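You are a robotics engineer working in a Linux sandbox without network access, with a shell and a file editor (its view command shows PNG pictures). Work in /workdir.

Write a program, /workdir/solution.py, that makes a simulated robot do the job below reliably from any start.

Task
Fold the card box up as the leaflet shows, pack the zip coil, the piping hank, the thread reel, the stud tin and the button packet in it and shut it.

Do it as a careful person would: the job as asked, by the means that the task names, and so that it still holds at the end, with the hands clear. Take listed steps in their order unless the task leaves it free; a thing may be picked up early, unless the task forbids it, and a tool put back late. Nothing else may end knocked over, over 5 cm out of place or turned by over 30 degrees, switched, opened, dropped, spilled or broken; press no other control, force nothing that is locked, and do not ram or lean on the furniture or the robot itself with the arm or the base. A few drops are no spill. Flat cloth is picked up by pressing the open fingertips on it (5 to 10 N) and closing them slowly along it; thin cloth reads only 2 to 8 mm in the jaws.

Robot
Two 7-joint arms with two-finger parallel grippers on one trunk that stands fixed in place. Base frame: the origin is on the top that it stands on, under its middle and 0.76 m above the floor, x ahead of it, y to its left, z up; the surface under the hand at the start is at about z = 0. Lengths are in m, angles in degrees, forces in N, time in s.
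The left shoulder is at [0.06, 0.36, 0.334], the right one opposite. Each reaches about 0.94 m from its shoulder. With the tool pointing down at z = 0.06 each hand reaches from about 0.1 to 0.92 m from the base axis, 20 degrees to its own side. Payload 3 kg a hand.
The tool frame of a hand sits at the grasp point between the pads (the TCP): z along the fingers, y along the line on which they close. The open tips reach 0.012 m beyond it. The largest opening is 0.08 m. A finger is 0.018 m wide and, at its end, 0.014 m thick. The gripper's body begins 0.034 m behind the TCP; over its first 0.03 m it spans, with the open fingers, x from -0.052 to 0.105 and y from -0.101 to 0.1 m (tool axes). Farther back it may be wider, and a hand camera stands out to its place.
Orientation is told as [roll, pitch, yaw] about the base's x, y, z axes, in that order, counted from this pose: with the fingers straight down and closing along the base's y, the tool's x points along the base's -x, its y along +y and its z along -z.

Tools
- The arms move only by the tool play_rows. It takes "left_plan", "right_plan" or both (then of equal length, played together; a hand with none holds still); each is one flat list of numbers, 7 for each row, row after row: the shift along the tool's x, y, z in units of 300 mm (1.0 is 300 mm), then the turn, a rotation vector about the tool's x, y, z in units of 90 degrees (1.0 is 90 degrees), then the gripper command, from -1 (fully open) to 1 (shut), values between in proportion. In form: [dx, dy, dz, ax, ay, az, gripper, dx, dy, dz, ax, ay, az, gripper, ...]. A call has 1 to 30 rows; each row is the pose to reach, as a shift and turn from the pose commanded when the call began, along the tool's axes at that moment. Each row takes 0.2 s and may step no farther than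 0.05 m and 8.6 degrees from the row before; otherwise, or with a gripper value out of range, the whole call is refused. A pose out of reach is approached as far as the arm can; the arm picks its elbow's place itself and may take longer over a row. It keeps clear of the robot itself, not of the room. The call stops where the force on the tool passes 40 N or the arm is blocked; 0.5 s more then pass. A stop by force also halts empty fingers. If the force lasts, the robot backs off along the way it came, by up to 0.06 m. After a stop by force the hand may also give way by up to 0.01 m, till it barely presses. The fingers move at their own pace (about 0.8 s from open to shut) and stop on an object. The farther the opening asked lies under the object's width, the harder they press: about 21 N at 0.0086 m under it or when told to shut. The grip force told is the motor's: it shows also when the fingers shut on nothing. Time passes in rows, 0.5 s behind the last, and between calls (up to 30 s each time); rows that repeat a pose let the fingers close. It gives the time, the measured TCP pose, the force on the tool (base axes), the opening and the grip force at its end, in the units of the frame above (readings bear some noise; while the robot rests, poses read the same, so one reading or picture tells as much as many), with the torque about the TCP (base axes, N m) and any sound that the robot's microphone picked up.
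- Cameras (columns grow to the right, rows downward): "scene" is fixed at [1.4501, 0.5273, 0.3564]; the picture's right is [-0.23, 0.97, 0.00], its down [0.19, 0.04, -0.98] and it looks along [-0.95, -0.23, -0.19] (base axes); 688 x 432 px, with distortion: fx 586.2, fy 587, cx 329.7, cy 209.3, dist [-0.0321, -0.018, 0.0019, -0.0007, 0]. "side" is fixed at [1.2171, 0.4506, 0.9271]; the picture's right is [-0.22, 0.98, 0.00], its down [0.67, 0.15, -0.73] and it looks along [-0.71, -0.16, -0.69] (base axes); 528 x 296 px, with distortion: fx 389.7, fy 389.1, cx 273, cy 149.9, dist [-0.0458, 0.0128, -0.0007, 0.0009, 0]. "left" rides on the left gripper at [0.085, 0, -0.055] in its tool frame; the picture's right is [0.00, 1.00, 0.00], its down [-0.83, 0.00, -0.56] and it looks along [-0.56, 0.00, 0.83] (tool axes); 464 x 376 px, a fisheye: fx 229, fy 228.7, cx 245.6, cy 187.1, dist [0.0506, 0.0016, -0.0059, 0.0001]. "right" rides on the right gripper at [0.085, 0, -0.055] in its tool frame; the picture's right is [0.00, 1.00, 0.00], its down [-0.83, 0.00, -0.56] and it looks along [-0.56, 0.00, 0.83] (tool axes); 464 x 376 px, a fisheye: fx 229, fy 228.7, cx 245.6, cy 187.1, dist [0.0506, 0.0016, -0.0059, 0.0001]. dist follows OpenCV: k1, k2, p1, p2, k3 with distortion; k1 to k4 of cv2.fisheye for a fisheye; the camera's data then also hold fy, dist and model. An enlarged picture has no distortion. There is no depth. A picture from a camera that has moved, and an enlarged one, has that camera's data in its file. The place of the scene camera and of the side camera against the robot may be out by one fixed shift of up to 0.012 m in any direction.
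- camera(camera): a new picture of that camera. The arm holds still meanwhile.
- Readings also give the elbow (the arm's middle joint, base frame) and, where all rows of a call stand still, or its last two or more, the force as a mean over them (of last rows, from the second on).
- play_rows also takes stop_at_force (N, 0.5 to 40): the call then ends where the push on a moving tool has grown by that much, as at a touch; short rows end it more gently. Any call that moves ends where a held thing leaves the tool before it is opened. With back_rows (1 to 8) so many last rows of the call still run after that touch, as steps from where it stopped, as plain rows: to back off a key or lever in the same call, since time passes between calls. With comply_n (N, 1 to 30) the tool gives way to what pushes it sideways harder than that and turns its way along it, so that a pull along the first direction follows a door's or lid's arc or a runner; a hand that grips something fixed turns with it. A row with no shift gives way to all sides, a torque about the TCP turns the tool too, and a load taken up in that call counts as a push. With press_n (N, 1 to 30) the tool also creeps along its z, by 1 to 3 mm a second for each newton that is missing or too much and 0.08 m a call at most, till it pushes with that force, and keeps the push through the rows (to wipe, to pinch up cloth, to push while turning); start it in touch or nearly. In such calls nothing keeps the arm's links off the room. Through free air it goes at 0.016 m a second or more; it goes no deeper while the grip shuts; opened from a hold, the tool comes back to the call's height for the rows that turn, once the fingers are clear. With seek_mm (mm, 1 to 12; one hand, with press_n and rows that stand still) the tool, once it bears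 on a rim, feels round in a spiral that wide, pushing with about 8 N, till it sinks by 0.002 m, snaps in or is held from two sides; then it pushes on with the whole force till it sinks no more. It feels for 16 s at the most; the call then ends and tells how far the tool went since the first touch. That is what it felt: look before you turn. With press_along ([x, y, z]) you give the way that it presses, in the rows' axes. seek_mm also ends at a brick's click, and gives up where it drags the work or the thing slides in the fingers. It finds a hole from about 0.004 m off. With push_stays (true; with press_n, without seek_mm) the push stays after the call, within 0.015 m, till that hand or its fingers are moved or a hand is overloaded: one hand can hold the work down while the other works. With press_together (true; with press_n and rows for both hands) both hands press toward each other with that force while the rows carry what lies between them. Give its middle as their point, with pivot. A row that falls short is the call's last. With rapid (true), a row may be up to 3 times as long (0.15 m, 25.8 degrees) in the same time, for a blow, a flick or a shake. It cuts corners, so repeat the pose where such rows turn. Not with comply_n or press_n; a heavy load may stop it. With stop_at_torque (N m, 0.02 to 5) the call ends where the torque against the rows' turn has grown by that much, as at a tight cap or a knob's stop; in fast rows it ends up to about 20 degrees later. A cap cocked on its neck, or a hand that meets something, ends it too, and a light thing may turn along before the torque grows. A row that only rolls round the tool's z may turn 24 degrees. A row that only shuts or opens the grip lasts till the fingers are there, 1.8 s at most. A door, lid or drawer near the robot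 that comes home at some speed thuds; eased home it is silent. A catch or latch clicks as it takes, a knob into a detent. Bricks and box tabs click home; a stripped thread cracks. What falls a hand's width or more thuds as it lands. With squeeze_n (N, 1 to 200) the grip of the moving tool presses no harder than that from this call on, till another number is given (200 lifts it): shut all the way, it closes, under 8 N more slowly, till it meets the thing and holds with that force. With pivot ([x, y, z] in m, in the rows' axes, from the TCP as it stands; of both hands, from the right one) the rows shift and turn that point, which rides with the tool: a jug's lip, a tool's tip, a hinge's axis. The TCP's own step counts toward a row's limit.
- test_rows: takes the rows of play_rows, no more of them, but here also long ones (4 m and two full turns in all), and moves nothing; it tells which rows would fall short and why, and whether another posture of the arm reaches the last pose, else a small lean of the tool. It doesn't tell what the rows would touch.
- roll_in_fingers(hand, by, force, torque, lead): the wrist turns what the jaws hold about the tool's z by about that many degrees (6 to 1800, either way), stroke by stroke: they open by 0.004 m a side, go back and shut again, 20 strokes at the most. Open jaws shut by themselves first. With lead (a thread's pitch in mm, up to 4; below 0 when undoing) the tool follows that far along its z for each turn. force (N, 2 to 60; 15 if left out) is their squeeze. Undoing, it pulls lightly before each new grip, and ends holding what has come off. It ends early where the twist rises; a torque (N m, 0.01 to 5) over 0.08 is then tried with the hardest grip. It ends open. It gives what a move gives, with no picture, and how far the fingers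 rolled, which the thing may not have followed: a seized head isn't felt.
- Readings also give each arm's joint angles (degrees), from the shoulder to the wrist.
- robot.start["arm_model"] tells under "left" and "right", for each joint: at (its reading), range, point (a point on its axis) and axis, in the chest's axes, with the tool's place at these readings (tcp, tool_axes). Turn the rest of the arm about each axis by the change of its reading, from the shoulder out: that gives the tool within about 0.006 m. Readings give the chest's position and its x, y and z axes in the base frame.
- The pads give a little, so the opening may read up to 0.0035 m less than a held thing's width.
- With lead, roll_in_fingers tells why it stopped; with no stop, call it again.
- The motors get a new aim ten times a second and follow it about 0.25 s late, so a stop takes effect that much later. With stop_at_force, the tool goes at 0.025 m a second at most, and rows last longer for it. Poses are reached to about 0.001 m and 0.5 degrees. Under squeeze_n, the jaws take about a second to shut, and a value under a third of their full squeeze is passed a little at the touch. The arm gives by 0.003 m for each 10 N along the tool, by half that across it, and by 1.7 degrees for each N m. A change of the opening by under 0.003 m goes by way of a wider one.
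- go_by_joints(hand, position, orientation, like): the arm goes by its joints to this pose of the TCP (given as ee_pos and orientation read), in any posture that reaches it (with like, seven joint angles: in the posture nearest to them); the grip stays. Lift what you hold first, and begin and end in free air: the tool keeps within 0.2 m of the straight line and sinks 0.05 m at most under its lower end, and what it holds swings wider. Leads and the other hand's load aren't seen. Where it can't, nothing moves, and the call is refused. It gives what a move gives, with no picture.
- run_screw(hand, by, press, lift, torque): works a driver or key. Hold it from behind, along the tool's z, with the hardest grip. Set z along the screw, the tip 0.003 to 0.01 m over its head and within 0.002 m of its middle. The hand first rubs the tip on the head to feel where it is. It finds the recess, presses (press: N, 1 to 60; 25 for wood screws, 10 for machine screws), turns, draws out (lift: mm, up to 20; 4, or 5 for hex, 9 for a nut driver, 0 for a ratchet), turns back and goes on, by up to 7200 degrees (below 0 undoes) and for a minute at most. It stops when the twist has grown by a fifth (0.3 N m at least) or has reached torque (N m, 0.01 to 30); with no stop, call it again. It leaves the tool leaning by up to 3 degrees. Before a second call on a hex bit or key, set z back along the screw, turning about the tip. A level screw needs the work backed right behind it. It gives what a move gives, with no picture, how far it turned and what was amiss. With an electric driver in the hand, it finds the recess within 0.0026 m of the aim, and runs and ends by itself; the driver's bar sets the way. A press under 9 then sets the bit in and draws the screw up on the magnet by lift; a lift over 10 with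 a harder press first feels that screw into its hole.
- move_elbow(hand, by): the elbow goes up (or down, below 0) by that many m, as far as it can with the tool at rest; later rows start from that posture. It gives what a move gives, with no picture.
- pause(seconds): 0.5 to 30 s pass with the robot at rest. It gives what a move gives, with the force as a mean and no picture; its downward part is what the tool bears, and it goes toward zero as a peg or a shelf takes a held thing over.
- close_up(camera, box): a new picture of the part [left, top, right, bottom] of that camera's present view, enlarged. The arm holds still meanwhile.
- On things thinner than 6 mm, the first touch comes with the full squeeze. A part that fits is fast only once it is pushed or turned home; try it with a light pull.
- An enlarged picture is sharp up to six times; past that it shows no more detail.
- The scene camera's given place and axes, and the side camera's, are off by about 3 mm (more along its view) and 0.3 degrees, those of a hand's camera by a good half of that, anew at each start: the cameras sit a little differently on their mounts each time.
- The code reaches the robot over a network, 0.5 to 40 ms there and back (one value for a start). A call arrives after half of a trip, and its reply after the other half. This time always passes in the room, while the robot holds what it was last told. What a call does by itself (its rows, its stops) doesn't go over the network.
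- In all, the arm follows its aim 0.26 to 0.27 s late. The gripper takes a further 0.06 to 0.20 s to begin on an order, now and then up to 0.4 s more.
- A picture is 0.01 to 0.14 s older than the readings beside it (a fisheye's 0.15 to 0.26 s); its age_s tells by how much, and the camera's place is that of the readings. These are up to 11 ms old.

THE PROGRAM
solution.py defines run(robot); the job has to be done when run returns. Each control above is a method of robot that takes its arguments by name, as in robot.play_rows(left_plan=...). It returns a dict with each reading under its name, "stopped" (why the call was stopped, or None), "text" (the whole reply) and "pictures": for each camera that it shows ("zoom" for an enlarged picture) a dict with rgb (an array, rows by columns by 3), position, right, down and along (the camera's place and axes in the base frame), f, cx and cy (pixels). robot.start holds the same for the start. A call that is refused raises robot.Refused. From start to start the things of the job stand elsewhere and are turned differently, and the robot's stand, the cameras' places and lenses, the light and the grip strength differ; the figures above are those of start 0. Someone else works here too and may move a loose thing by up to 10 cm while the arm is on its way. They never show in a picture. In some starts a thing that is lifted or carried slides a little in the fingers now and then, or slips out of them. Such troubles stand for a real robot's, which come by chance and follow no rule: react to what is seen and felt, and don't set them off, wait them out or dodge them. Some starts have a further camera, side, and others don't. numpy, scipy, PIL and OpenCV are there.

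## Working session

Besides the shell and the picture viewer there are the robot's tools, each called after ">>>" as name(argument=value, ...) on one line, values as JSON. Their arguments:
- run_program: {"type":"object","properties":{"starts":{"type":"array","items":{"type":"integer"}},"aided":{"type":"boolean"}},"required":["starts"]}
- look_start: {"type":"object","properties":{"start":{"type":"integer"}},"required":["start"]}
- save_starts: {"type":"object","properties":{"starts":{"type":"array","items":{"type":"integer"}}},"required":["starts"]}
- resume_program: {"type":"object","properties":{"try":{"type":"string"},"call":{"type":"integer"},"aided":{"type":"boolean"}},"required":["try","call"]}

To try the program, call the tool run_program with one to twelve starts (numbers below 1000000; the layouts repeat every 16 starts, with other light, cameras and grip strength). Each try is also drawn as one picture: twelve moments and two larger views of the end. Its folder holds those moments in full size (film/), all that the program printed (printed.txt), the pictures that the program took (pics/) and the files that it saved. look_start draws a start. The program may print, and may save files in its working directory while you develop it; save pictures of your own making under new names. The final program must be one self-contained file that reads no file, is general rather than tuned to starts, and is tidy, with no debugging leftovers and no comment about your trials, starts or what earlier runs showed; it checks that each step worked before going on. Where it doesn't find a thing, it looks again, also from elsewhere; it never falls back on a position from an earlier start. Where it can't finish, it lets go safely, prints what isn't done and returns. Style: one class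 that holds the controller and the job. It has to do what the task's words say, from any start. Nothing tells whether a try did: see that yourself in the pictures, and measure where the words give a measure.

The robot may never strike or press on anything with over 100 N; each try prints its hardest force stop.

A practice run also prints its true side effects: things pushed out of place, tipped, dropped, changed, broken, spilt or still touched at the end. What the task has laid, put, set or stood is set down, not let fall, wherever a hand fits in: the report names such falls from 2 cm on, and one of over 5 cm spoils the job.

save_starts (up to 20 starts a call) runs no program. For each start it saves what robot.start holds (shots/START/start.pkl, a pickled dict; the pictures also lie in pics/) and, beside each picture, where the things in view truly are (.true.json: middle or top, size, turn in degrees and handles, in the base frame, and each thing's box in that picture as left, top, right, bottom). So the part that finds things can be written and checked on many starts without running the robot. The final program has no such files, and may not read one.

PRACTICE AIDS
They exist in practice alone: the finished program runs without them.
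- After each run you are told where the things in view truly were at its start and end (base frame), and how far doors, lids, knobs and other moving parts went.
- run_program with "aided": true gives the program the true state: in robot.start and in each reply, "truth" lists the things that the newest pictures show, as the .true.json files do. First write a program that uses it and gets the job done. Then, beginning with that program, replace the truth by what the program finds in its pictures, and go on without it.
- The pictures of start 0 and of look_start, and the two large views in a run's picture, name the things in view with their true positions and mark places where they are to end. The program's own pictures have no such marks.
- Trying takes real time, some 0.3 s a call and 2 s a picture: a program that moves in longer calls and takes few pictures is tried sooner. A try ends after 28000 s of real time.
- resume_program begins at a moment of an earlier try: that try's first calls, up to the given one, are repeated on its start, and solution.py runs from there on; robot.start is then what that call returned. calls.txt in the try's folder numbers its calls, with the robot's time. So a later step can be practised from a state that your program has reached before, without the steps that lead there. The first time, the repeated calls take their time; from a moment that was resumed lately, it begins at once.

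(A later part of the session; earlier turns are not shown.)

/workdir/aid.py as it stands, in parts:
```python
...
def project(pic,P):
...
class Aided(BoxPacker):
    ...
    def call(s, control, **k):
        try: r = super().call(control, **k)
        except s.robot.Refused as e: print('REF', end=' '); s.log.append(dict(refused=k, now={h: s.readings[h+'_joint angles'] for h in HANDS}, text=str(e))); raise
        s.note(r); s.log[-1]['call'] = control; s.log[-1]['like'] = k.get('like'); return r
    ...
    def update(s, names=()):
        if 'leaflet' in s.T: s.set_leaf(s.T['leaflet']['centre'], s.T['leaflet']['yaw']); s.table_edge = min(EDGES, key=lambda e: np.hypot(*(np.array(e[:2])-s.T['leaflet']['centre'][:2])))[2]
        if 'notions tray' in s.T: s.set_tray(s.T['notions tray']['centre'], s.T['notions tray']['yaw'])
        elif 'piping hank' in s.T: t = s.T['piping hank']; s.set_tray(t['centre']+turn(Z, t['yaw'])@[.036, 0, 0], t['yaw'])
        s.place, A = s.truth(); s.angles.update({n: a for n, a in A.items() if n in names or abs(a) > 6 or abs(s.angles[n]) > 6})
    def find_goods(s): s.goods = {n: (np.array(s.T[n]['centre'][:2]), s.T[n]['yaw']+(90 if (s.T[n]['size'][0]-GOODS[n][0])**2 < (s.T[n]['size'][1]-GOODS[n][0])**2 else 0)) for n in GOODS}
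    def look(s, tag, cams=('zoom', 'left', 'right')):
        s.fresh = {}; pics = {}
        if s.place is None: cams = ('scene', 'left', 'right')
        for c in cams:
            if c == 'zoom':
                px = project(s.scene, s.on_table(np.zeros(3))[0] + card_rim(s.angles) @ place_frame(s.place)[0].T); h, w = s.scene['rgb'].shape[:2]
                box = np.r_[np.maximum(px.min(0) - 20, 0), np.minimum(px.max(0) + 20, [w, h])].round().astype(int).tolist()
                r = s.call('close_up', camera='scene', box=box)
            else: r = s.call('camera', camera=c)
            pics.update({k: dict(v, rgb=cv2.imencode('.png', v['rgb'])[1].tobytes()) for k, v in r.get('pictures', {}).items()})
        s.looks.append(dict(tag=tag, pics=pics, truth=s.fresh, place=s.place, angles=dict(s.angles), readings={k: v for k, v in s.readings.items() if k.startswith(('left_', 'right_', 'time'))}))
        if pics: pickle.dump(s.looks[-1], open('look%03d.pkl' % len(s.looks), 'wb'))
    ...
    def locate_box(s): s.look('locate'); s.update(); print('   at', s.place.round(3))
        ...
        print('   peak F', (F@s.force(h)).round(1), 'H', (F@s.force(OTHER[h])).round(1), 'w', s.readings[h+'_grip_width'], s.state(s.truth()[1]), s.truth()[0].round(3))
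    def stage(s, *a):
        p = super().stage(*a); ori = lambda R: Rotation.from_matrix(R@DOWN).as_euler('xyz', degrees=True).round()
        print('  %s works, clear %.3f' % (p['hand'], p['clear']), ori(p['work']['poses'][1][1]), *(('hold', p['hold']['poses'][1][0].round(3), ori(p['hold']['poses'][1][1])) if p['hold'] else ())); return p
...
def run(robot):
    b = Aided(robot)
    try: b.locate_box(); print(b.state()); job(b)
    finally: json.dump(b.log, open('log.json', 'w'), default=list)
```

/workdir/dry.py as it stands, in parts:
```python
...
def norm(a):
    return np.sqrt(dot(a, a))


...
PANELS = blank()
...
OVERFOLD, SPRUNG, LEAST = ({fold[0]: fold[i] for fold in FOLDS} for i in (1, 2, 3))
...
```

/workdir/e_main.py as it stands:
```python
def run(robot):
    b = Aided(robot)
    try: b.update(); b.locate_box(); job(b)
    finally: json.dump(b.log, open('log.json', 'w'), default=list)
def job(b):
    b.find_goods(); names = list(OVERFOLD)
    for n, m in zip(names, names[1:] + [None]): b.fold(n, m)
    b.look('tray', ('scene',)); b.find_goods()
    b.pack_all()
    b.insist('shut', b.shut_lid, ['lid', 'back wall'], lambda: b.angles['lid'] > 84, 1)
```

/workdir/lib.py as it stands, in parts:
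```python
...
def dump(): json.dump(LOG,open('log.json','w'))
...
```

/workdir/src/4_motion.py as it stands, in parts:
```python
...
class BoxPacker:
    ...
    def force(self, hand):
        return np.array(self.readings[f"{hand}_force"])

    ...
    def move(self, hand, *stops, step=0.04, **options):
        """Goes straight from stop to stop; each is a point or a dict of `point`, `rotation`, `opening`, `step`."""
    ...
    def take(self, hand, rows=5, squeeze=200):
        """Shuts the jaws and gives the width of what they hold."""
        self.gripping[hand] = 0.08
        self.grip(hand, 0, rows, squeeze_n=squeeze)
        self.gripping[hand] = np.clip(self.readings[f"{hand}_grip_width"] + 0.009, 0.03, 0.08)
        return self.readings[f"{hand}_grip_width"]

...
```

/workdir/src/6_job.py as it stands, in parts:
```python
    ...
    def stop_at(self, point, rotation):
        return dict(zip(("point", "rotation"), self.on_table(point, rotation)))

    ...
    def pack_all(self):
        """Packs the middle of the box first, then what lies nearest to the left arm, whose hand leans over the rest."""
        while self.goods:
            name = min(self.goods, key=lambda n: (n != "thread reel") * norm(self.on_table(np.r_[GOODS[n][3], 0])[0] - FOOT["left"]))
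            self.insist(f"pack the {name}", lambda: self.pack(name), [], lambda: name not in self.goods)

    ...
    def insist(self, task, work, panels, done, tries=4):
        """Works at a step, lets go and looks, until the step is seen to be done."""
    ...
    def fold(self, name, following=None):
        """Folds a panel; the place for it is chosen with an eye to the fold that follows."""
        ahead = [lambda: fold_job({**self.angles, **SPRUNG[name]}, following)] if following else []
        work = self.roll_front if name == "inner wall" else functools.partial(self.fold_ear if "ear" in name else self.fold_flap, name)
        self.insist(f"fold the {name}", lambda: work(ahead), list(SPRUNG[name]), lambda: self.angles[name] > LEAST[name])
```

```bash
cd /workdir && sed -n 261,500p src/4_motion.py
```

```text
        return room

    def wish(self, hand, joints, target):
        """A posture worth trying next: the hand shifted, the arm parked, or something on the way to the target."""
        kind, noise = self.random.integers(6), self.random.normal(0, 1, 7)
        if kind < 2:
            tool = joint_frames(hand, joints[None])[:, 7]
            joints = follow(hand, joints[None], tool[:, :3, 3] + 0.08 * noise[:3] + 0.1 * kind * Z, tool[:, :3, :3])[0][0]
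        elif kind == 2:
            joints = np.r_[PARKED[hand][self.random.integers(len(PARKED[hand]))][:6], (joints[6] + target[6]) / 2]
        else:
            joints = joints + (target - joints) * self.random.uniform(0, 1.2) + 0.2 * (kind - 3) * noise
        return np.clip(joints, LIMITS[hand][0] + 0.1, LIMITS[hand][1] - 0.1)

    def route(self, goal, direct):
        """Pairs of postures that lead to a goal with one arm moving at a time, found by growing a tree from either end."""
        ends, blocks = np.array([[self.joints(hand) for hand in HANDS], goal]), self.card_blocks(self.place, [self.angles])
        rooms = np.array([[self.room_in_passing(HANDS[i], end[i:i + 1], blocks, end[1 - i])[0] for i in (0, 1)] for end in ends])

        def advance(pair, i, posture):
            line = np.linspace(pair[i], posture, int(np.abs(posture - pair[i]).max() / 0.06) + 2)
            need = (rooms[:, i] + 0.03 * np.abs(line[:, None] - ends[:, i]).max(2)).min(1) - 0.003
            free = self.room_in_passing(HANDS[i], line, blocks, pair[1 - i]) > np.minimum(need, 0.012)
            moved = pair.copy()
            moved[i] = line[-1 if free.all() else max(free.argmin() - 2, 0)]
            return moved

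        def join(a, b):
            for i in (0, 1):
                middle = advance(a, i, b[i])
                if (middle[i] == b[i]).all() and (advance(middle, 1 - i, b[1 - i]) == b).all():
                    return [middle, b]
            return None

        trees, path = [[[end]] for end in ends], [*ends] if direct and join(*ends) else None
        for attempt in range(1200 * (rooms[1].min() > -0.01)):
            if path:
                break
            grown, met, i = trees[attempt % 2], trees[1 - attempt % 2], self.random.integers(2)
            branch = grown[int(len(grown) * self.random.uniform() ** 0.6)] if attempt % 10 > 1 else grown[0]
            node = advance(branch[-1], i, self.wish(HANDS[i], branch[-1][i], met[0][0][i]))
            if np.abs(node - branch[-1]).max() > 0.15 and abs(node[i, 1]) > 0.1:
                grown.append(branch + [node])
                for nearest in [min(met, key=lambda b: np.abs(b[-1] - node).sum()), met[self.random.integers(len(met))]]:
                    if not path and join(*(node, nearest[-1])[::-1 if attempt % 2 else 1]):
                        path = (grown[-1] + nearest[::-1])[::-1 if attempt % 2 else 1]
        route, at = path and [path[0]], 0
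        while path and at < len(path) - 1:
            for k in range(len(path) - 1 if direct or at else 1, at, -1):
                steps = join(path[at], path[k])
                if steps:
                    break
            route, at = route + (steps or [path[k]]), k
        return route

    @staticmethod
    def legs(hand, start, goal):
        """Splits a move by joints so that the tool keeps near a straight line in each leg."""
        for count in itertools.count(1):
            track = joint_frames(hand, np.linspace(start, goal, 8 * count + 1))[:, 7, :3, 3]
            parts = [track[8 * i:8 * i + 9] for i in range(count)]
            if all(norm(p - np.linspace(p[0], p[-1], 9)).max() < 0.12 and p[:, 2].min() > p[[0, -1], 2].min() - 0.03 for p in parts):
                break
        choices = [[start + (goal - start) * (i + d) / count for d in (0, -0.15, 0.15, -0.3, 0.3)] for i in range(1, count)]
        return [next((q for q in c if abs(q[1]) > 0.1), c[0]) for c in choices] + [goal]

    def travel(self, hand, start, goal):
        """Moves one arm by its joints and tells whether it kept to the way."""
        for posture in self.legs(hand, start, goal):
            tool = joint_frames(hand, posture)[7]
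            try:
                reply = self.call("go_by_joints", hand=hand, position=tool[:3, 3].tolist(),
                                  orientation=Rotation.from_matrix(tool[:3, :3] @ DOWN).as_euler("xyz", degrees=True).tolist(),
                                  like=(SIGNS[hand] * (np.degrees(posture) - OFFSETS)).tolist())
            except self.robot.Refused:
                return False
            self.aim[hand] = self.pose(hand) if reply["stopped"] else (tool[:3, 3], tool[:3, :3])
            if reply["stopped"] or np.abs(self.joints(hand) - posture).max() > 0.25:
                return False
        return True

    def take_postures(self, goals):
        """Brings both arms to their postures; where one refuses or strays, a new route is found from there."""
        for attempt in range(4):
            route = self.route([goals[hand] for hand in HANDS], attempt == 0)
            if route is None:
                break
            if all(self.travel(hand, a[i], b[i]) for a, b in zip(route, route[1:]) for i, hand in enumerate(HANDS)
                   if np.abs(b[i] - a[i]).max() > 0.01):
                return True
        self.shunned += list(goals.items())
        return False

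    # --------------------------------------------------------------------------------------------- placing the box

    def box_ways(self):
        """The cost of sliding the box to each place of the lattice, and a function that gives the way there."""
        rim, nodes = card_rim(self.angles), LATTICE.reshape(-1, 3)
        leeway = max(self.overhang(self.place, rim) + 0.006, 0)
        room = np.concatenate([self.room_for_box(part, rim, leeway) for part in np.array_split(nodes, 20)])
        least = min(self.room_for_box(self.place, rim, leeway) - 0.004, 0.002)
        toll = np.where(room > least, 1 + 300 * np.maximum(0.012 - room, 0), np.inf)
        grid, links = np.arange(len(nodes)).reshape(LATTICE.shape[:3]), []
        for step in [s for s in itertools.product((-1, 0, 1), repeat=3) if s > (0, 0, 0)]:
            a, b = (grid[tuple(slice(max(k * d, 0), n + min(k * d, 0)) for d, n in zip(step, grid.shape))].ravel() for k in (1, -1))
            cost = place_span(nodes[a], nodes[b]) * (toll[a] + toll[b]) / 2
            links.append(np.c_[a, b, cost][np.isfinite(cost)])
        near = np.flatnonzero((place_span(nodes, self.place) < 0.03) & np.isfinite(toll))
        links.append(np.c_[np.full(len(near), len(nodes)), near, (place_span(nodes[near], self.place) + 1e-6) * toll[near]])
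        a, b, cost = np.vstack(links).T
        graph = sparse.csr_matrix((cost, (a.astype(int), b.astype(int))), shape=(len(nodes) + 1,) * 2)
        costs, previous = dijkstra(graph, directed=False, indices=len(nodes), return_predecessors=True)

        def way_to(node):
            way = []
            while node != len(nodes):
                way, node = [nodes[node]] + way, previous[node]
            way, kept = np.array([self.place] + way), [0]
            rooms = np.minimum(self.room_for_box(way, rim, leeway), 0.011) - 0.001
            while kept[-1] < len(way) - 1:
                at = kept[-1]
                kept.append(next(k for k in range(len(way) - 1, at, -1) if k == at + 1 or (
                    self.room_for_box(place_line(way[at], way[k], 0.012), rim, leeway) > np.interp(
                        np.linspace(at, k, len(place_line(way[at], way[k], 0.012))), np.arange(len(way)), rooms)).all()))
            return np.vstack([way[:1]] + [place_line(way[a], way[b], 0.03)[1:] for a, b in zip(kept, kept[1:])])

        return costs[:-1], way_to

    def ease(self, job, places):
        """A quick guess at how well the arms can do a job at the places."""
        pairs = [(work, hold) for work, hold in job["pairs"] if work["options"] and (hold is None or hold["options"])]
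        if not pairs:
            return np.zeros(len(places))
        work, hold = pairs[len(pairs) // 2]
        spots = [b["points"][:, 1:, :2].mean(0) for b in (work, hold or work)]
        yaw = np.radians(places[:, 2:])
        spots = [np.stack([places[:, :1] + np.cos(yaw) * s[:, 0] - np.sin(yaw) * s[:, 1],
                           places[:, 1:2] + np.sin(yaw) * s[:, 0] + np.cos(yaw) * s[:, 1], 0 * yaw * s[:, 0]], -1) for s in spots]
        to_foot = [norm(s - FOOT["left"]).min(1) for s in spots]
        free = sum(np.minimum(block_distance(s, self.leaflet_foot).min(1), 0.1) for s in spots)
        leftwards = (spots[0].mean(1) - spots[1].mean(1)) @ (0.5, 0.85, 0)
        return 0.5 * free + np.max([np.minimum(to_foot[a], 0.32) + np.minimum(to_foot[1 - a], 0.22) + 0.25 * s * leftwards
                                    for a, s in ((0, 1), (1, -1))], 0)

    def find_place(self, job, rim, ahead):
        """The way to a place where the job, and if possible the jobs ahead, can be done with room to spare."""
        costs, way_to = self.box_ways()
        low, high = job.get("yaws", (-999, 999))
        nodes = np.flatnonzero(np.isfinite(costs) & (LATTICE[..., 2].ravel() > low) & (LATTICE[..., 2].ravel() < high))
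        room = np.concatenate([self.room_for_box(part, rim) for part in np.array_split(LATTICE.reshape(-1, 3)[nodes], 20)])
        nodes, room = nodes[room > 0.007], room[room > 0.007]
        places = LATTICE.reshape(-1, 3)[nodes]
        promise = self.ease(job, places) + sum(0.5 * self.ease(j, places) for j in ahead) + np.minimum(room, 0.025) - 0.12 * costs[nodes]
        best, best_worth = None, 0.0
        for attempt in range(min(90, len(places))):
            i = promise.argmax()
            span = place_span(places, places[i])
            promise -= np.where(span < 0.03, 1, 0.02 * np.exp(-span / 0.08))
            plan = self.plan_job(job, places[i])
            worth = plan and min(plan["clear"], room[i], 0.012) * (1 + sum(
                j.get("yaws", (-999,))[0] < places[i, 2] and self.plan_job(j, places[i]) is not None for j in ahead))
            if plan and worth > best_worth:
                best, best_worth = nodes[i], worth
            if best_worth >= np.interp(attempt, [0, 12, 30, 60], [0.011 * (1 + len(ahead)), 0.011, 0.008, 0.004]):
                break
        return None if best is None else way_to(best)

    def slide_box(self, way):
        """Slides the box along a way, in as many grips as that takes."""
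        for _ in range(4):
            grips = grip_options(self.angles)
            for count in sorted({len(way), 2 * len(way) // 3 + 1, len(way) // 3 + 1, 3, 2} & set(range(2, len(way) + 1)))[::-1]:
                frames = [place_frame(place) for place in way[:count]]
                plan = self.plan_alone([option([(o + f @ g["pose"][0], f @ g["pose"][1]) for f, o in frames], g["merit"], grip=g)
                                        for g in grips], 0.04)
                if plan:
                    break
            else:
                return
            if not self.take_postures(plan["postures"]):
                continue
            if not self.confirm_place():
                return
            with contextlib.suppress(InterruptedError):
                self.drag(plan["hand"], plan["work"]["grip"], way[1:count])
            self.let_go()
            self.locate_box()
            if count == len(way) or place_span(self.place, way[count - 1]) > 0.03:
                return
            way = np.vstack([self.place, way[count:]])

    def drag(self, hand, grip, places):
        point, rotation = self.on_table(*grip["pose"])
        self.busy.append(hand)
        self.move(hand, dict(point=above(point), rotation=rotation, opening=grip["width"]), squeeze_n=200)
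        if grip["panel"] == "floor":
            self.move(hand, point + Z * 0.012, dict(point=point + Z * 0.001, step=0.004), dict(point=point - Z * 0.002, step=0.001))
            self.push(hand, -Z, 6, 0.001)
            self.gripping[hand] = 0.08
            self.grip(hand, SLOT_SPAN - 0.008, 6, squeeze_n=12)
            held = abs(self.readings[f"{hand}_grip_width"] - SLOT_SPAN) < 0.003
        else:
            self.move(hand, point, step=0.02)
            held = self.take(hand, squeeze=15) > 0.001
        if held and len(places):
            sunk = self.aim[hand][0] - point
            try:
                self.move(hand, *[dict(point=o + f @ grip["pose"][0] + sunk, rotation=f @ grip["pose"][1])
                                  for f, o in map(place_frame, places)], step=0.014)
            finally:
                point, rotation = self.pose(hand)
                frame = rotation @ grip["pose"][1].T
                yaw = np.degrees(np.arctan2(frame[1, 0], frame[0, 0]))
                self.place = np.r_[(point - frame @ grip["pose"][0])[:2], (yaw - places[-1, 2] + 180) % 360 - 180 + places[-1, 2]]

    def stage(self, make_job, ahead=(), arms=True):
        """Brings the box and both arms to where a job can be done, and gives the plan for it."""
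        for attempt in range(8):
            job = make_job()
            rim = np.unique(np.vstack([card_rim(state) for state in job["states"] + [self.angles]]).round(4), axis=0)
            low, high = job.get("yaws", (-999, 999))
            fits = self.room_for_box(self.place, rim) > 0.001 and low - 10 < self.place[2] < high + 10
            plan = self.plan_job(job, self.place) if fits else None
            if plan is None or plan["clear"] < (0.005 if attempt == 0 else 0.001):
                way = self.find_place(job, rim, [make() for make in ahead] if attempt == 0 else [])
                if way is not None:
                    self.slide_box(way)
                    continue
                if plan is None:
                    break
            if plan and (not arms or self.take_postures(plan["postures"]) and self.confirm_place()):
                return plan
        raise RuntimeError("no place was found at which both hands reach the box")
```

```bash
cd /workdir && cat src/6_job.py src/9_run.py; cat dryall.sh drysum.sh mk.sh; cat fake.py
```

```text
    # ----------------------------------------------------------------------------------------------------- folding

    def stop_at(self, point, rotation):
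        return dict(zip(("point", "rotation"), self.on_table(point, rotation)))

    def hold_down(self, plan, newtons):
        """Sets the hand that holds the card, and so begins a fold."""
        hand, (spot, facing) = OTHER[plan["hand"]], plan["hold"]["poses"][1]
        point, rotation = self.on_table(spot, facing)
        self.busy += [hand, plan["hand"]]
        if plan["hold"].get("pinch"):
            self.move(hand, dict(point=above(point), rotation=rotation, opening=0.03), point + Z * 0.003, step=0.02, squeeze_n=200)
            self.take(hand)
        else:
            inside = self.on_table(spot * [1, 0.76, 1])[0]
            self.move(hand, dict(point=above(point), rotation=rotation, opening=0), inside + Z * 0.04, inside + Z * 0.01,
                      dict(point=point + Z * 0.005, step=0.01), dict(point=point + Z * 0.002, step=0.004),
                      dict(point=point - Z * newtons / 8000, step=0.0012), squeeze_n=200)
        if not self.push(hand, -Z, newtons, 0.0008):
            raise InterruptedError("nothing under the hand that holds")

    def poke(self, hand, point, rotation, out, newtons):
        """Sets the fingers against a flap's edge with a force; gives how far the aim then lies from `point`."""
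        start = point + out * 0.005
        self.move(hand, dict(point=np.r_[start[:2], self.aim[hand][0][2]], rotation=rotation, opening=0), start + Z * 0.008,
                  dict(point=point + out * 0.004, step=0.003), squeeze_n=200)
        self.move(hand, self.aim[hand][0] + Z * (point - self.pose(hand)[0])[2] - out * 0.005, step=0.0008)
        self.push(hand, -out, newtons, 0.0005)
        return self.aim[hand][0] - point

    def flap_stops(self, plan, name, angles):
        return [self.stop_at(*flap_pose(self.angles, name, plan["work"]["style"], angle)) for angle in angles]

    def crack_flap(self, plan, name):
        """Lifts a flat flap by friction on its edge, far enough for it to keep a gap that a finger can get under."""
        hand, out = plan["hand"], place_frame(self.place)[0] @ crease(name, self.angles)[2]
        newtons, top, bow = (14, 28, 0.007) if name == "front wall" else (12.5, 31, 0.002)
        stops = self.flap_stops(plan, name, np.linspace(self.angles[name], top, 13))
        offset = self.poke(hand, stops[0]["point"], stops[0]["rotation"], out, newtons)
        self.move(hand, *[stop["point"] + offset - out * bow * k * k for stop, k in zip(stops, np.linspace(0, 1, 13))][1:])
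        print('   crack', (self.force(hand) @ out).round(1))
        self.move(hand, self.aim[hand][0] + out * 0.032, step=0.008)
        self.measure([name], [hand, "zoom"])

    def straighten(self, name):
        """Takes a wall and the panels beyond it for one straight flap with the same outer edge."""
        if name in CHAINS:
            shares = {"wall top": 0.52, "inner wall": 0.46} if name == "front wall" else {"lid": 0.76}
            self.angles.update(flap_state(self.angles, name, self.angles[name] + sum(k * self.angles[n] for n, k in shares.items())))

    def lift_lid(self):
        """Breaks the back wall's crease by lifting the lid by one of its wings."""
        plan = self.stage(lambda: lift_job(self.angles), [lambda: flap_job({**self.angles, "back wall": 15}, "back wall")])
        hand = plan["hand"]
        self.hold_down(plan, 22)
        angles = np.r_[np.linspace(self.angles["back wall"], LIFT, 21), np.linspace(LIFT, 18, 9)]
        stops = [self.stop_at(*lift_pose(self.angles, plan["work"]["wing"], plan["work"]["style"], angle)) for angle in angles]
        self.move(hand, dict(stops[0], point=above(stops[0]["point"]), opening=0.04), stops[0], step=0.025, squeeze_n=200)
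        if self.take(hand, squeeze=12) > 0.001:
            self.move(hand, *stops[1:21])
            self.angles["back wall"] = 17
            self.peak(plan)
            self.move(hand, *stops[21:])

    def fold_flap(self, name, ahead):
        """Breaks a flat flap's crease with a small lift, then gets behind its edge and folds it over."""
        if name == "back wall" and self.angles[name] < 8:
            return self.lift_lid()
        goal = OVERFOLD[name]
        plan = self.stage(lambda: flap_job(self.angles, name), ahead)
        hand, out = plan["hand"], place_frame(self.place)[0] @ crease(name, self.angles)[2]
        self.hold_down(plan, 16 if name == "back wall" else 27)
        for _ in range(4):
            self.straighten(name)
            if edge_height(name, self.angles[name]) > 0.002:
                break
            self.crack_flap(plan, name)
        else:
            return
        start = self.angles[name]
        angles = np.r_[np.arange(start, 64, 3.5), np.arange(max(64, start), goal, 6), goal]
        stops = self.flap_stops(plan, name, angles)
        offset = self.poke(hand, stops[0]["point"], stops[0]["rotation"], out, (4.5 if name in CHAINS else 6) * (start < 25))
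        for stop, a in zip(stops, angles):
            stop["point"] += offset * np.interp(a, [64, 90], [1, 0]) - out * np.interp(a - start, [0, 20, 35, 60], [0, 0.0015, 0.0015, 0])
        self.move(hand, *[stop for stop, a in zip(stops[1:], angles[1:]) if a < 134], step=0.012)
        self.angles.update(SPRUNG[name])
        if goal > 134:
            self.move(hand, *[stop for stop, a in zip(stops, angles) if a >= 134], step=0.0013)
        self.peak(plan)
        height = self.pose(hand)[0][2]
        back = [stop for stop, a in zip(stops, angles) if a > 55 and (a < 134 or stop["point"][2] > height)][::-2]
        self.move(hand, *back, back[-1]["point"] + out * (0.3 * reach_of(name) if name in CHAINS else 0.008), step=0.01)

    def fold_ear(self, name, ahead):
        """Pinches an ear, turns it well past its place and back."""
        plan = self.stage(lambda: ear_job(self.angles, name), ahead)
        hand, style, goal = plan["hand"], plan["work"]["style"], OVERFOLD[name]
        self.hold_down(plan, 12)
        if name in EARS[:2] or self.angles[name] < 55:
            angles = np.r_[np.linspace((self.angles[name], 85), (goal, 85), 22), np.linspace((goal, 85), (84, 87), 10), [(82, 92)]]
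            stops = [self.stop_at(*ear_pose(self.angles, name, style, *pair)) for pair in angles]
            self.move(hand, dict(stops[0], point=above(stops[0]["point"]), opening=0.06), stops[0], step=0.025, squeeze_n=200)
            if self.take(hand) < 0.001:
                return
            self.move(hand, *stops[1:23])
            self.angles.update(SPRUNG[name])
            self.move(hand, *stops[23:])
            self.release(hand)
        if name in EARS[2:]:
            self.crimp_ear(hand, name, style)

    def crimp_ear(self, hand, name, style):
        """Squeezes a back ear flat against its side. An ear that stayed over the back wall would keep that from rising."""
        behind, ahead, shut = (self.stop_at(*crimp_pose(name, style, *spot)) for spot in ((-0.045, 0.015), (0.031, 0.015), (0.034, 0)))
        self.move(hand, above(self.aim[hand][0], 0.085), dict(behind, point=above(behind["point"], 0.085), opening=0.05),
                  dict(behind, step=0.025), dict(ahead, step=0.008), squeeze_n=200)
        self.move(hand, dict(point=(ahead["point"] + shut["point"]) / 2, opening=0.03, step=0.004), dict(shut, opening=0.012, step=0.004))
        print('   crimp', self.take(hand, 4, 12))
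        del self.gripping[hand]
        self.move(hand, dict(opening=0.03), dict(ahead, opening=0.05, step=0.006), dict(behind, step=0.012), squeeze_n=200)

    def upright_side(self, name):
        """Pinches a side so that it stands upright. While it leans outwards its ear sticks up and blocks the inner wall."""
        plan = self.plan_alone([option([self.on_table(*g["pose"])], g["merit"], grip=g)
                                for g in grip_options(self.angles) if g["panel"] == name], 0.04)
        if plan and self.take_postures(plan["postures"]) and self.confirm_place():
            self.drag(plan["hand"], plan["work"]["grip"], [])
            self.let_go()
            self.measure(SIDES)

    def roll_front(self, ahead):
        """Rolls the inner wall over the ears, squeezes the double wall and presses its tabs into their slots."""
        self.stage(lambda: roll_job(self.angles), ahead, arms=False)
        for side in SIDES:
            if self.angles[side] < 88:
                self.upright_side(side)
        plan = self.stage(lambda: roll_job(self.angles))
        hand, holder = plan["hand"], OTHER[plan["hand"]]

        def stop(x, z, width, tilt=0):
            step = 0.012 if x > 90 else 0.005 if z > 70 else 0.003
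            return dict(self.stop_at(*jaw_pose(plan["work"]["poses"][0][1], plan["work"]["along"], x, z, width, tilt)),
                        opening=width / 1000, step=step)

        self.hold_down(plan, 18)
        first, *path = [stop(*spot) for spot in roll_path(self.angles)]
        self.move(hand, dict(first, point=above(first["point"]), step=0.04), dict(first, step=0.025), squeeze_n=200)
        self.angles.update({"front wall": 50, "wall top": 50, "inner wall": 40})
        self.move(hand, *path[:-2])
        self.push(holder, -Z, 8, 0.002, ease=True)
        self.move(hand, *path[-2:])
        self.move(holder, self.pose(holder)[0] + Z * 0.006, step=0.003)
        self.move(hand, *[dict(stop(*spot), step=0.0015) for spot in CLOSING_PATH])
        width = self.take(hand)
        self.gripping[hand], self.heard = 0.08, ""
        self.peak(plan)
        if width < 0.015:
            self.move(hand, dict(stop(83.5, 22, 0), step=0.002))
            self.grip(hand, 0, 3, squeeze_n=12)
            self.move(hand, dict(stop(83.5, 9, 0), step=0.001))
            self.push(hand, -Z, 26, 0.001)
            if "click" in self.heard:
                self.angles.update(SPRUNG["inner wall"])
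                self.gripping[hand] = 0.03

    # ---------------------------------------------------------------------------------------- packing and shutting

    def pick_options(self, name):
        """Ways to take a thing from the tray whose fingers keep clear of the other things."""
        (centre, yaw), options = self.goods[name], []
        point = np.r_[centre, 0.004 + GRIP_HEIGHT]
        for start in (yaw, yaw + 180) if GOODS[name][1] else range(0, 360, 15):
            rotation = turn(Z, start) @ DOWN
            fingers = point + finger_points(GOODS[name][0] + 0.02) @ rotation.T
            room = min([norm(fingers[:, :2] - c).min() - np.hypot(GOODS[n][0], GOODS[n][1] or 0) / 2
                        for n, (c, _) in self.goods.items() if n != name] + [0.01])
            options.append(option([(point, rotation)], room))
        return options

    def plan_pick(self, name, place=None):
        tray, self.tray = self.tray, (*self.tray[:3], self.tray[3] * [1, 1, 0])
        plan, self.tray = self.plan_alone(self.pick_options(name), 0.08, ("left",), place), tray
        return plan

    def carry_job(self, name):
        return dict(pack_job(self.angles, name, [n for n in GOODS if n not in self.goods]), needs=functools.partial(self.plan_pick, name))

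    def pack(self, name):
        hand, width, packed = "left", GOODS[name][0], [n for n in GOODS if n not in self.goods]
        self.stage(lambda: self.carry_job(name), [functools.partial(self.carry_job, n) for n in self.goods if n != name], False)
        plan = self.plan_pick(name)
        if plan is None or not self.take_postures(plan["postures"]):
            return
        stops = [self.stop_at(*pose) for pose in plan["work"]["poses"]]
        self.busy.append(hand)
        self.move(hand, dict(stops[0], opening=width + 0.02), dict(stops[1], step=0.02), squeeze_n=200)
        print('   grip', self.take(hand, squeeze=14), self.force(hand))
        self.move(hand, stops[0], step=0.025)
        plan = self.plan_job(pack_job(self.angles, name, packed), self.place)
        if plan is None or not self.take_postures(plan["postures"]):
            return
        stops = [self.stop_at(*pose) for pose in plan["work"]["poses"]]
        print('   tilt', plan["work"]["merit"] / -0.0008, 'carried', self.readings[f"{hand}_grip_width"], self.force(hand))
        self.move(hand, stops[0], stops[1]["point"] + Z * 0.01, dict(stops[1], step=0.004), step=0.02)
        print('   set', self.readings[f"{hand}_grip_width"], self.force(hand))
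        del self.goods[name]

    def pack_all(self):
        """Packs the middle of the box first, then what lies nearest to the left arm, whose hand leans over the rest."""
        while self.goods:
            name = min(self.goods, key=lambda n: (n != "thread reel") * norm(self.on_table(np.r_[GOODS[n][3], 0])[0] - FOOT["left"]))
            self.insist(f"pack the {name}", lambda: self.pack(name), [], lambda: name not in self.goods)

    def shut_lid(self):
        plan = self.stage(lambda: shut_job(self.angles))
        hand, rotation = plan["hand"], self.on_table(*plan["work"]["poses"][0])[1]
        path = [self.on_table(point + plan["work"]["offset"])[0] for point in shut_path(self.angles)]
        self.busy.append(hand)
        self.move(hand, dict(point=path[0], rotation=rotation, opening=0.08), path[1], step=0.02, squeeze_n=200)
        for point in path[2:-4]:
            self.move(hand, point, step=0.01)
            self.peak(plan)
        for point in [path[-4], (path[-4] + path[-3]) / 2] + path[-3:]:
            self.move(hand, point, step=0.004)
            self.peak(plan)
        self.push(hand, -Z, 10, 0.001)
        self.peak(plan)

    # ----------------------------------------------------------------------------------------------------- the job

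    def insist(self, task, work, panels, done, tries=4):
        """Works at a step, lets go and looks, until the step is seen to be done."""
        for _ in range(tries):
            if done():
                return
            print(task)
            with contextlib.suppress(InterruptedError):
                work()
            self.let_go()
            self.measure(panels)
        if not done():
            raise RuntimeError(f"it didn't manage to {task}")

    def fold(self, name, following=None):
        """Folds a panel; the place for it is chosen with an eye to the fold that follows."""
        ahead = [lambda: fold_job({**self.angles, **SPRUNG[name]}, following)] if following else []
        work = self.roll_front if name == "inner wall" else functools.partial(self.fold_ear if "ear" in name else self.fold_flap, name)
        self.insist(f"fold the {name}", lambda: work(ahead), list(SPRUNG[name]), lambda: self.angles[name] > LEAST[name])

def run(robot):
    BoxPacker(robot).run()
#!/bin/sh
export OMP_NUM_THREADS=1 OPENBLAS_NUM_THREADS=1
cat src/[1-8]*.py aid.py e_main.py > dry.py; rm -f w/f/*
echo ${@:-0 1 2 3 4 5 6 7 8 9 10 11 12 13 14 15} | tr ' ' '\n' | xargs -P ${P:-2} -I{} sh -c 'timeout 900 python3 -u fake.py {} > w/f/{}.txt 2>&1'
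#!/bin/sh
for f in $(ls w/f | sort -n); do g=w/f/$f; echo ${f%.txt} slides $(grep -c slide $g) $(grep "t=" $g | tail -1 | cut -c1-22) OOR $(grep -c FAKE $g) minclear $(grep -o "clear [0-9.]*" $g | cut -c9- | sort | head -3) "|" $(grep "^fold\|^pack\|^shut" $g | tail -1) $(tail -1 $g | grep Error | cut -c1-70); done
#!/bin/sh
cat src/[1-8]*.py aid.py "$1" > solution.py
"""python3 fake.py N : dry-runs solution.py (kinematics only)"""
import pickle,json,glob,sys,time,numpy as np
import dry as S
from dry import Rotation as Rot
def o2R(o): return Rot.from_euler('xyz',o,degrees=True).as_matrix()@S.DOWN
class Fake:
    class Refused(Exception): pass
    def __init__(s,i):
        s.start=pickle.load(open(f'shots/{i}/start.pkl','rb')); T={}
        for f in glob.glob(f'shots/{i}/pics/*.true.json'):
            for t in json.load(open(f))['things']: T[t['name']]=t
        s.start['truth']=list(T.values()); s.st={k:v for k,v in s.start.items() if k not in ('truth','pictures')}; s.st['stopped']=None; s.st['text']=''; s.n=0
    def go_by_joints(s,hand,position,orientation,like=None):
        s.st['time']+=1.2+np.abs(np.array(like)-s.st[hand+'_joint angles']).max()/45
        s.st.update({hand+'_ee_pos':position,hand+'_orientation':orientation,hand+'_joint angles':like}); return dict(s.st)
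    def play_rows(s,**k):
        for h in S.HANDS:
            if h+'_plan' not in k: continue
            rows=np.array(k[h+'_plan']).reshape(-1,7); assert 0<len(rows)<=30 and np.isfinite(rows).all() and np.abs(rows[:,6]).max()<=1
            d=np.diff(np.vstack([np.zeros(7),rows]),axis=0); assert np.linalg.norm(d[:,:3],axis=1).max()*.3<=.05 and np.linalg.norm(d[:,3:6],axis=1).max()*90<=8.6,'step too long'
            p=np.array(s.st[h+'_ee_pos']); R=o2R(s.st[h+'_orientation']); q=np.radians(S.SIGNS[h]*s.st[h+'_joint angles']+S.OFFSETS)[None]
            for r in rows:
                P=p+R@r[:3]*.3; Q=R@Rot.from_rotvec(r[3:6]*np.pi/2).as_matrix(); q,e=S.follow(h,q,P[None],Q[None])
            if e>.002 or (q<S.LIMITS[h][0]).any() or (q>S.LIMITS[h][1]).any(): print('FAKE out of reach',h,e,np.degrees(q).round())
            w=(1-rows[-1,6])*.04; w=.074 if abs(w-.066)<1e-6 else max(w,.003)
            s.st.update({h+'_ee_pos':P.tolist(),h+'_orientation':Rot.from_matrix(Q@S.DOWN).as_euler('xyz',degrees=True).tolist(),h+'_joint angles':S.SIGNS[h]*(np.degrees(q[0])-S.OFFSETS),h+'_grip_width':w})
        s.st['time']+=len(rows)*.2+.5; return dict(s.st,text='heard: click')
    def camera(s,**k): return dict(s.st)
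    close_up=pause=camera
A=S.Aided; up=A.update
def update(s,names=()):
    if s.place is None: up(s)
A.look=lambda s,*a:None; A.update=update; A.peak=lambda s,p:None; A.push=lambda s,*a:True
def measure(s,names,hands=None):
    if hands: s.angles[names[0]]=8; return
    if 'side' in ' '.join(names) and len(names)==1:
        for e in S.EARS:
            if e.split()[0]==names[0].split()[0]: s.angles[e]=-35
    if 'back ear' in ' '.join(names): s.angles[names[0]]=90
    if 'lid' in names[:1]: s.angles['lid']=90
    if names[:1]==['back wall'] and s.angles['back wall']<8: s.angles['back wall']=15
    print('   t=%.0f cpu=%.0f'%(s.readings['time'],time.process_time()-s.t0),s.place.round(3))
A.measure=measure
if __name__=='__main__':
    S.FULL=len(sys.argv)>2; S.run(Fake(int(sys.argv[1])))
```

```bash
cd /workdir && python3 - <<'E'
s=open('aid.py').read()
s=s.replace("""    def stage(s, *a):
        p = super().stage(*a);""","""    def stage(s, *a, **k):
        p = super().stage(*a, **k);""")
open('aid.py','w').write(s)
E
time ./dryall.sh 0 5 7 12; ./drysum.sh; tail -5 w/f/7.txt
```

```text
0 slides 5 t=309 cpu=25 [ 0.3 OOR 0 minclear 010 012 012 | fold the inner wall TypeError: <lambda>() got an unexpected keyword argument 'ease'
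5 slides 6 t=316 cpu=31 [ 0.3 OOR 1 minclear 007 008 011 | fold the inner wall TypeError: <lambda>() got an unexpected keyword argument 'ease'
7 slides 3 t=260 cpu=18 [ 0.3 OOR 0 minclear 008 016 016 | fold the inner wall TypeError: <lambda>() got an unexpected keyword argument 'ease'
12 slides 4 t=283 cpu=25 [ 0.3 OOR 0 minclear 009 010 010 | fold the inner wall TypeError: <lambda>() got an unexpected keyword argument 'ease'
                                            ~~~~^^^^^^^
  File "/workdir/dry.py", line 1256, in roll_front
    self.push(holder, -Z, 8, 0.002, ease=True)
    ~~~~~~~~~^^^^^^^^^^^^^^^^^^^^^^^^^^^^^^^^^
TypeError: <lambda>() got an unexpected keyword argument 'ease'
real	1m4.805s
user	1m46.284s
sys	0m12.099s
```

```bash
cd /workdir && sed -i 's/A.push=lambda s,\*a:True/A.push=lambda s,*a,**k:True/' fake.py && time ./dryall.sh 0 5 7 12; ./drysum.sh; tail -5 w/f/7.txt; grep FAKE w/f/*
```

```text
0 slides 11 t=733 cpu=102 [ 0.3 OOR 0 minclear 008 009 010 | shut
5 slides 13 t=773 cpu=111 [ 0.3 OOR 1 minclear 007 008 008 | shut
7 slides 6 t=659 cpu=58 [ 0.3 OOR 0 minclear 008 008 009 | shut
12 slides 8 t=685 cpu=70 [ 0.42 OOR 0 minclear 007 008 009 | shut
   set 0.003 [-0.1 -0.1 -0.1]
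   t=637 cpu=58 [  0.36    0.355 108.   ]
shut
  left works, clear 0.017 [  0.  12. -90.]
   t=659 cpu=58 [  0.36    0.355 108.   ]
w/f/5.txt:FAKE out of reach left [0.01405684] [[ -27.   -9.   48. -166.   19.  160.   81.]]
real	3m4.199s
user	5m6.810s
sys	0m36.698s
```

```bash
cd /workdir && python3 - <<'E'
s=open('src/6_job.py').read()
s=s.replace("""        stops = [self.stop_at(*pose) for pose in plan["work"]["poses"]]
        self.busy.append(hand)
        self.move(hand, dict(stops[0], opening=width + 0.02), dict(stops[1], step=0.02), squeeze_n=200)
        print('   grip', self.take(hand, squeeze=14), self.force(hand))
        self.move(hand, stops[0], step=0.025)
""","""        stops = [self.stop_at(*pose) for pose in plan["work"]["poses"]]
        if not self.confirm_thing(name):
            return
        self.busy.append(hand)
        self.move(hand, dict(stops[0], opening=width + 0.02), dict(stops[1], step=0.02), squeeze_n=200)
        print('   grip', self.take(hand, squeeze=14), self.force(hand))
        self.move(hand, stops[0], step=0.025)
""")
s=s.replace("""        stops = [self.stop_at(*pose) for pose in plan["work"]["poses"]]
        print('   tilt'""","""        stops = [self.stop_at(*pose) for pose in plan["work"]["poses"]]
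        self.look('carry ' + name, ('left',))
        print('   tilt'""")
open('src/6_job.py','w').write(s)
s=open('aid.py').read()
s=s.replace("""            else: r = s.call('camera', camera=c)
""","""            elif c == 'tray':
                px = project(s.scene, s.tray[1] + np.array([(x, y, z) for x in (-.11, .11) for y in (-.16, .16) for z in (0, .04)]) @ s.tray[0].T); h, w = s.scene['rgb'].shape[:2]
                r = s.call('close_up', camera='scene', box=np.r_[np.maximum(px.min(0) - 10, 0), np.minimum(px.max(0) + 10, [w, h])].round().astype(int).tolist())
            else: r = s.call('camera', camera=c)
""")
s=s.replace("""    def measure(s,""","""    def confirm_thing(s, name):
        s.look('pick ' + name, ('left', 'tray')); old = dict(s.goods); s.find_goods(); s.goods = {n: s.goods[n] for n in old}
        if norm(old[name][0] - s.goods[name][0]) > .004: print('   THING MOVED', old[name], s.goods[name]); return False
        return True
    def measure(s,""")
open('aid.py','w').write(s)
open('e_main.py','w').write('''def run(robot):
    b = Aided(robot)
    try: b.update(); b.locate_box(); job(b)
    finally: json.dump(b.log, open('log.json', 'w'), default=list)
def job(b):
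    b.look('tray', ('tray',)); b.update(); b.find_goods(); names = list(OVERFOLD)
    for n, m in zip(names, names[1:] + [None]): b.fold(n, m)
    b.look('tray', ('tray',)); b.find_goods()
    b.pack_all()
    try: b.insist('shut', b.shut_lid, ['lid', 'back wall'], lambda: b.angles['lid'] > 84, 1)
    finally: b.call('pause', seconds=10); b.measure(list(PANELS))
''')
E
time ./dryall.sh 7; ./drysum.sh; ./mk.sh e_main.py
```

```text
7 slides 6 t=659 cpu=54 [ 0.3 OOR 0 minclear 008 008 009 | shut
real	0m54.225s
user	0m45.740s
sys	0m8.411s
```

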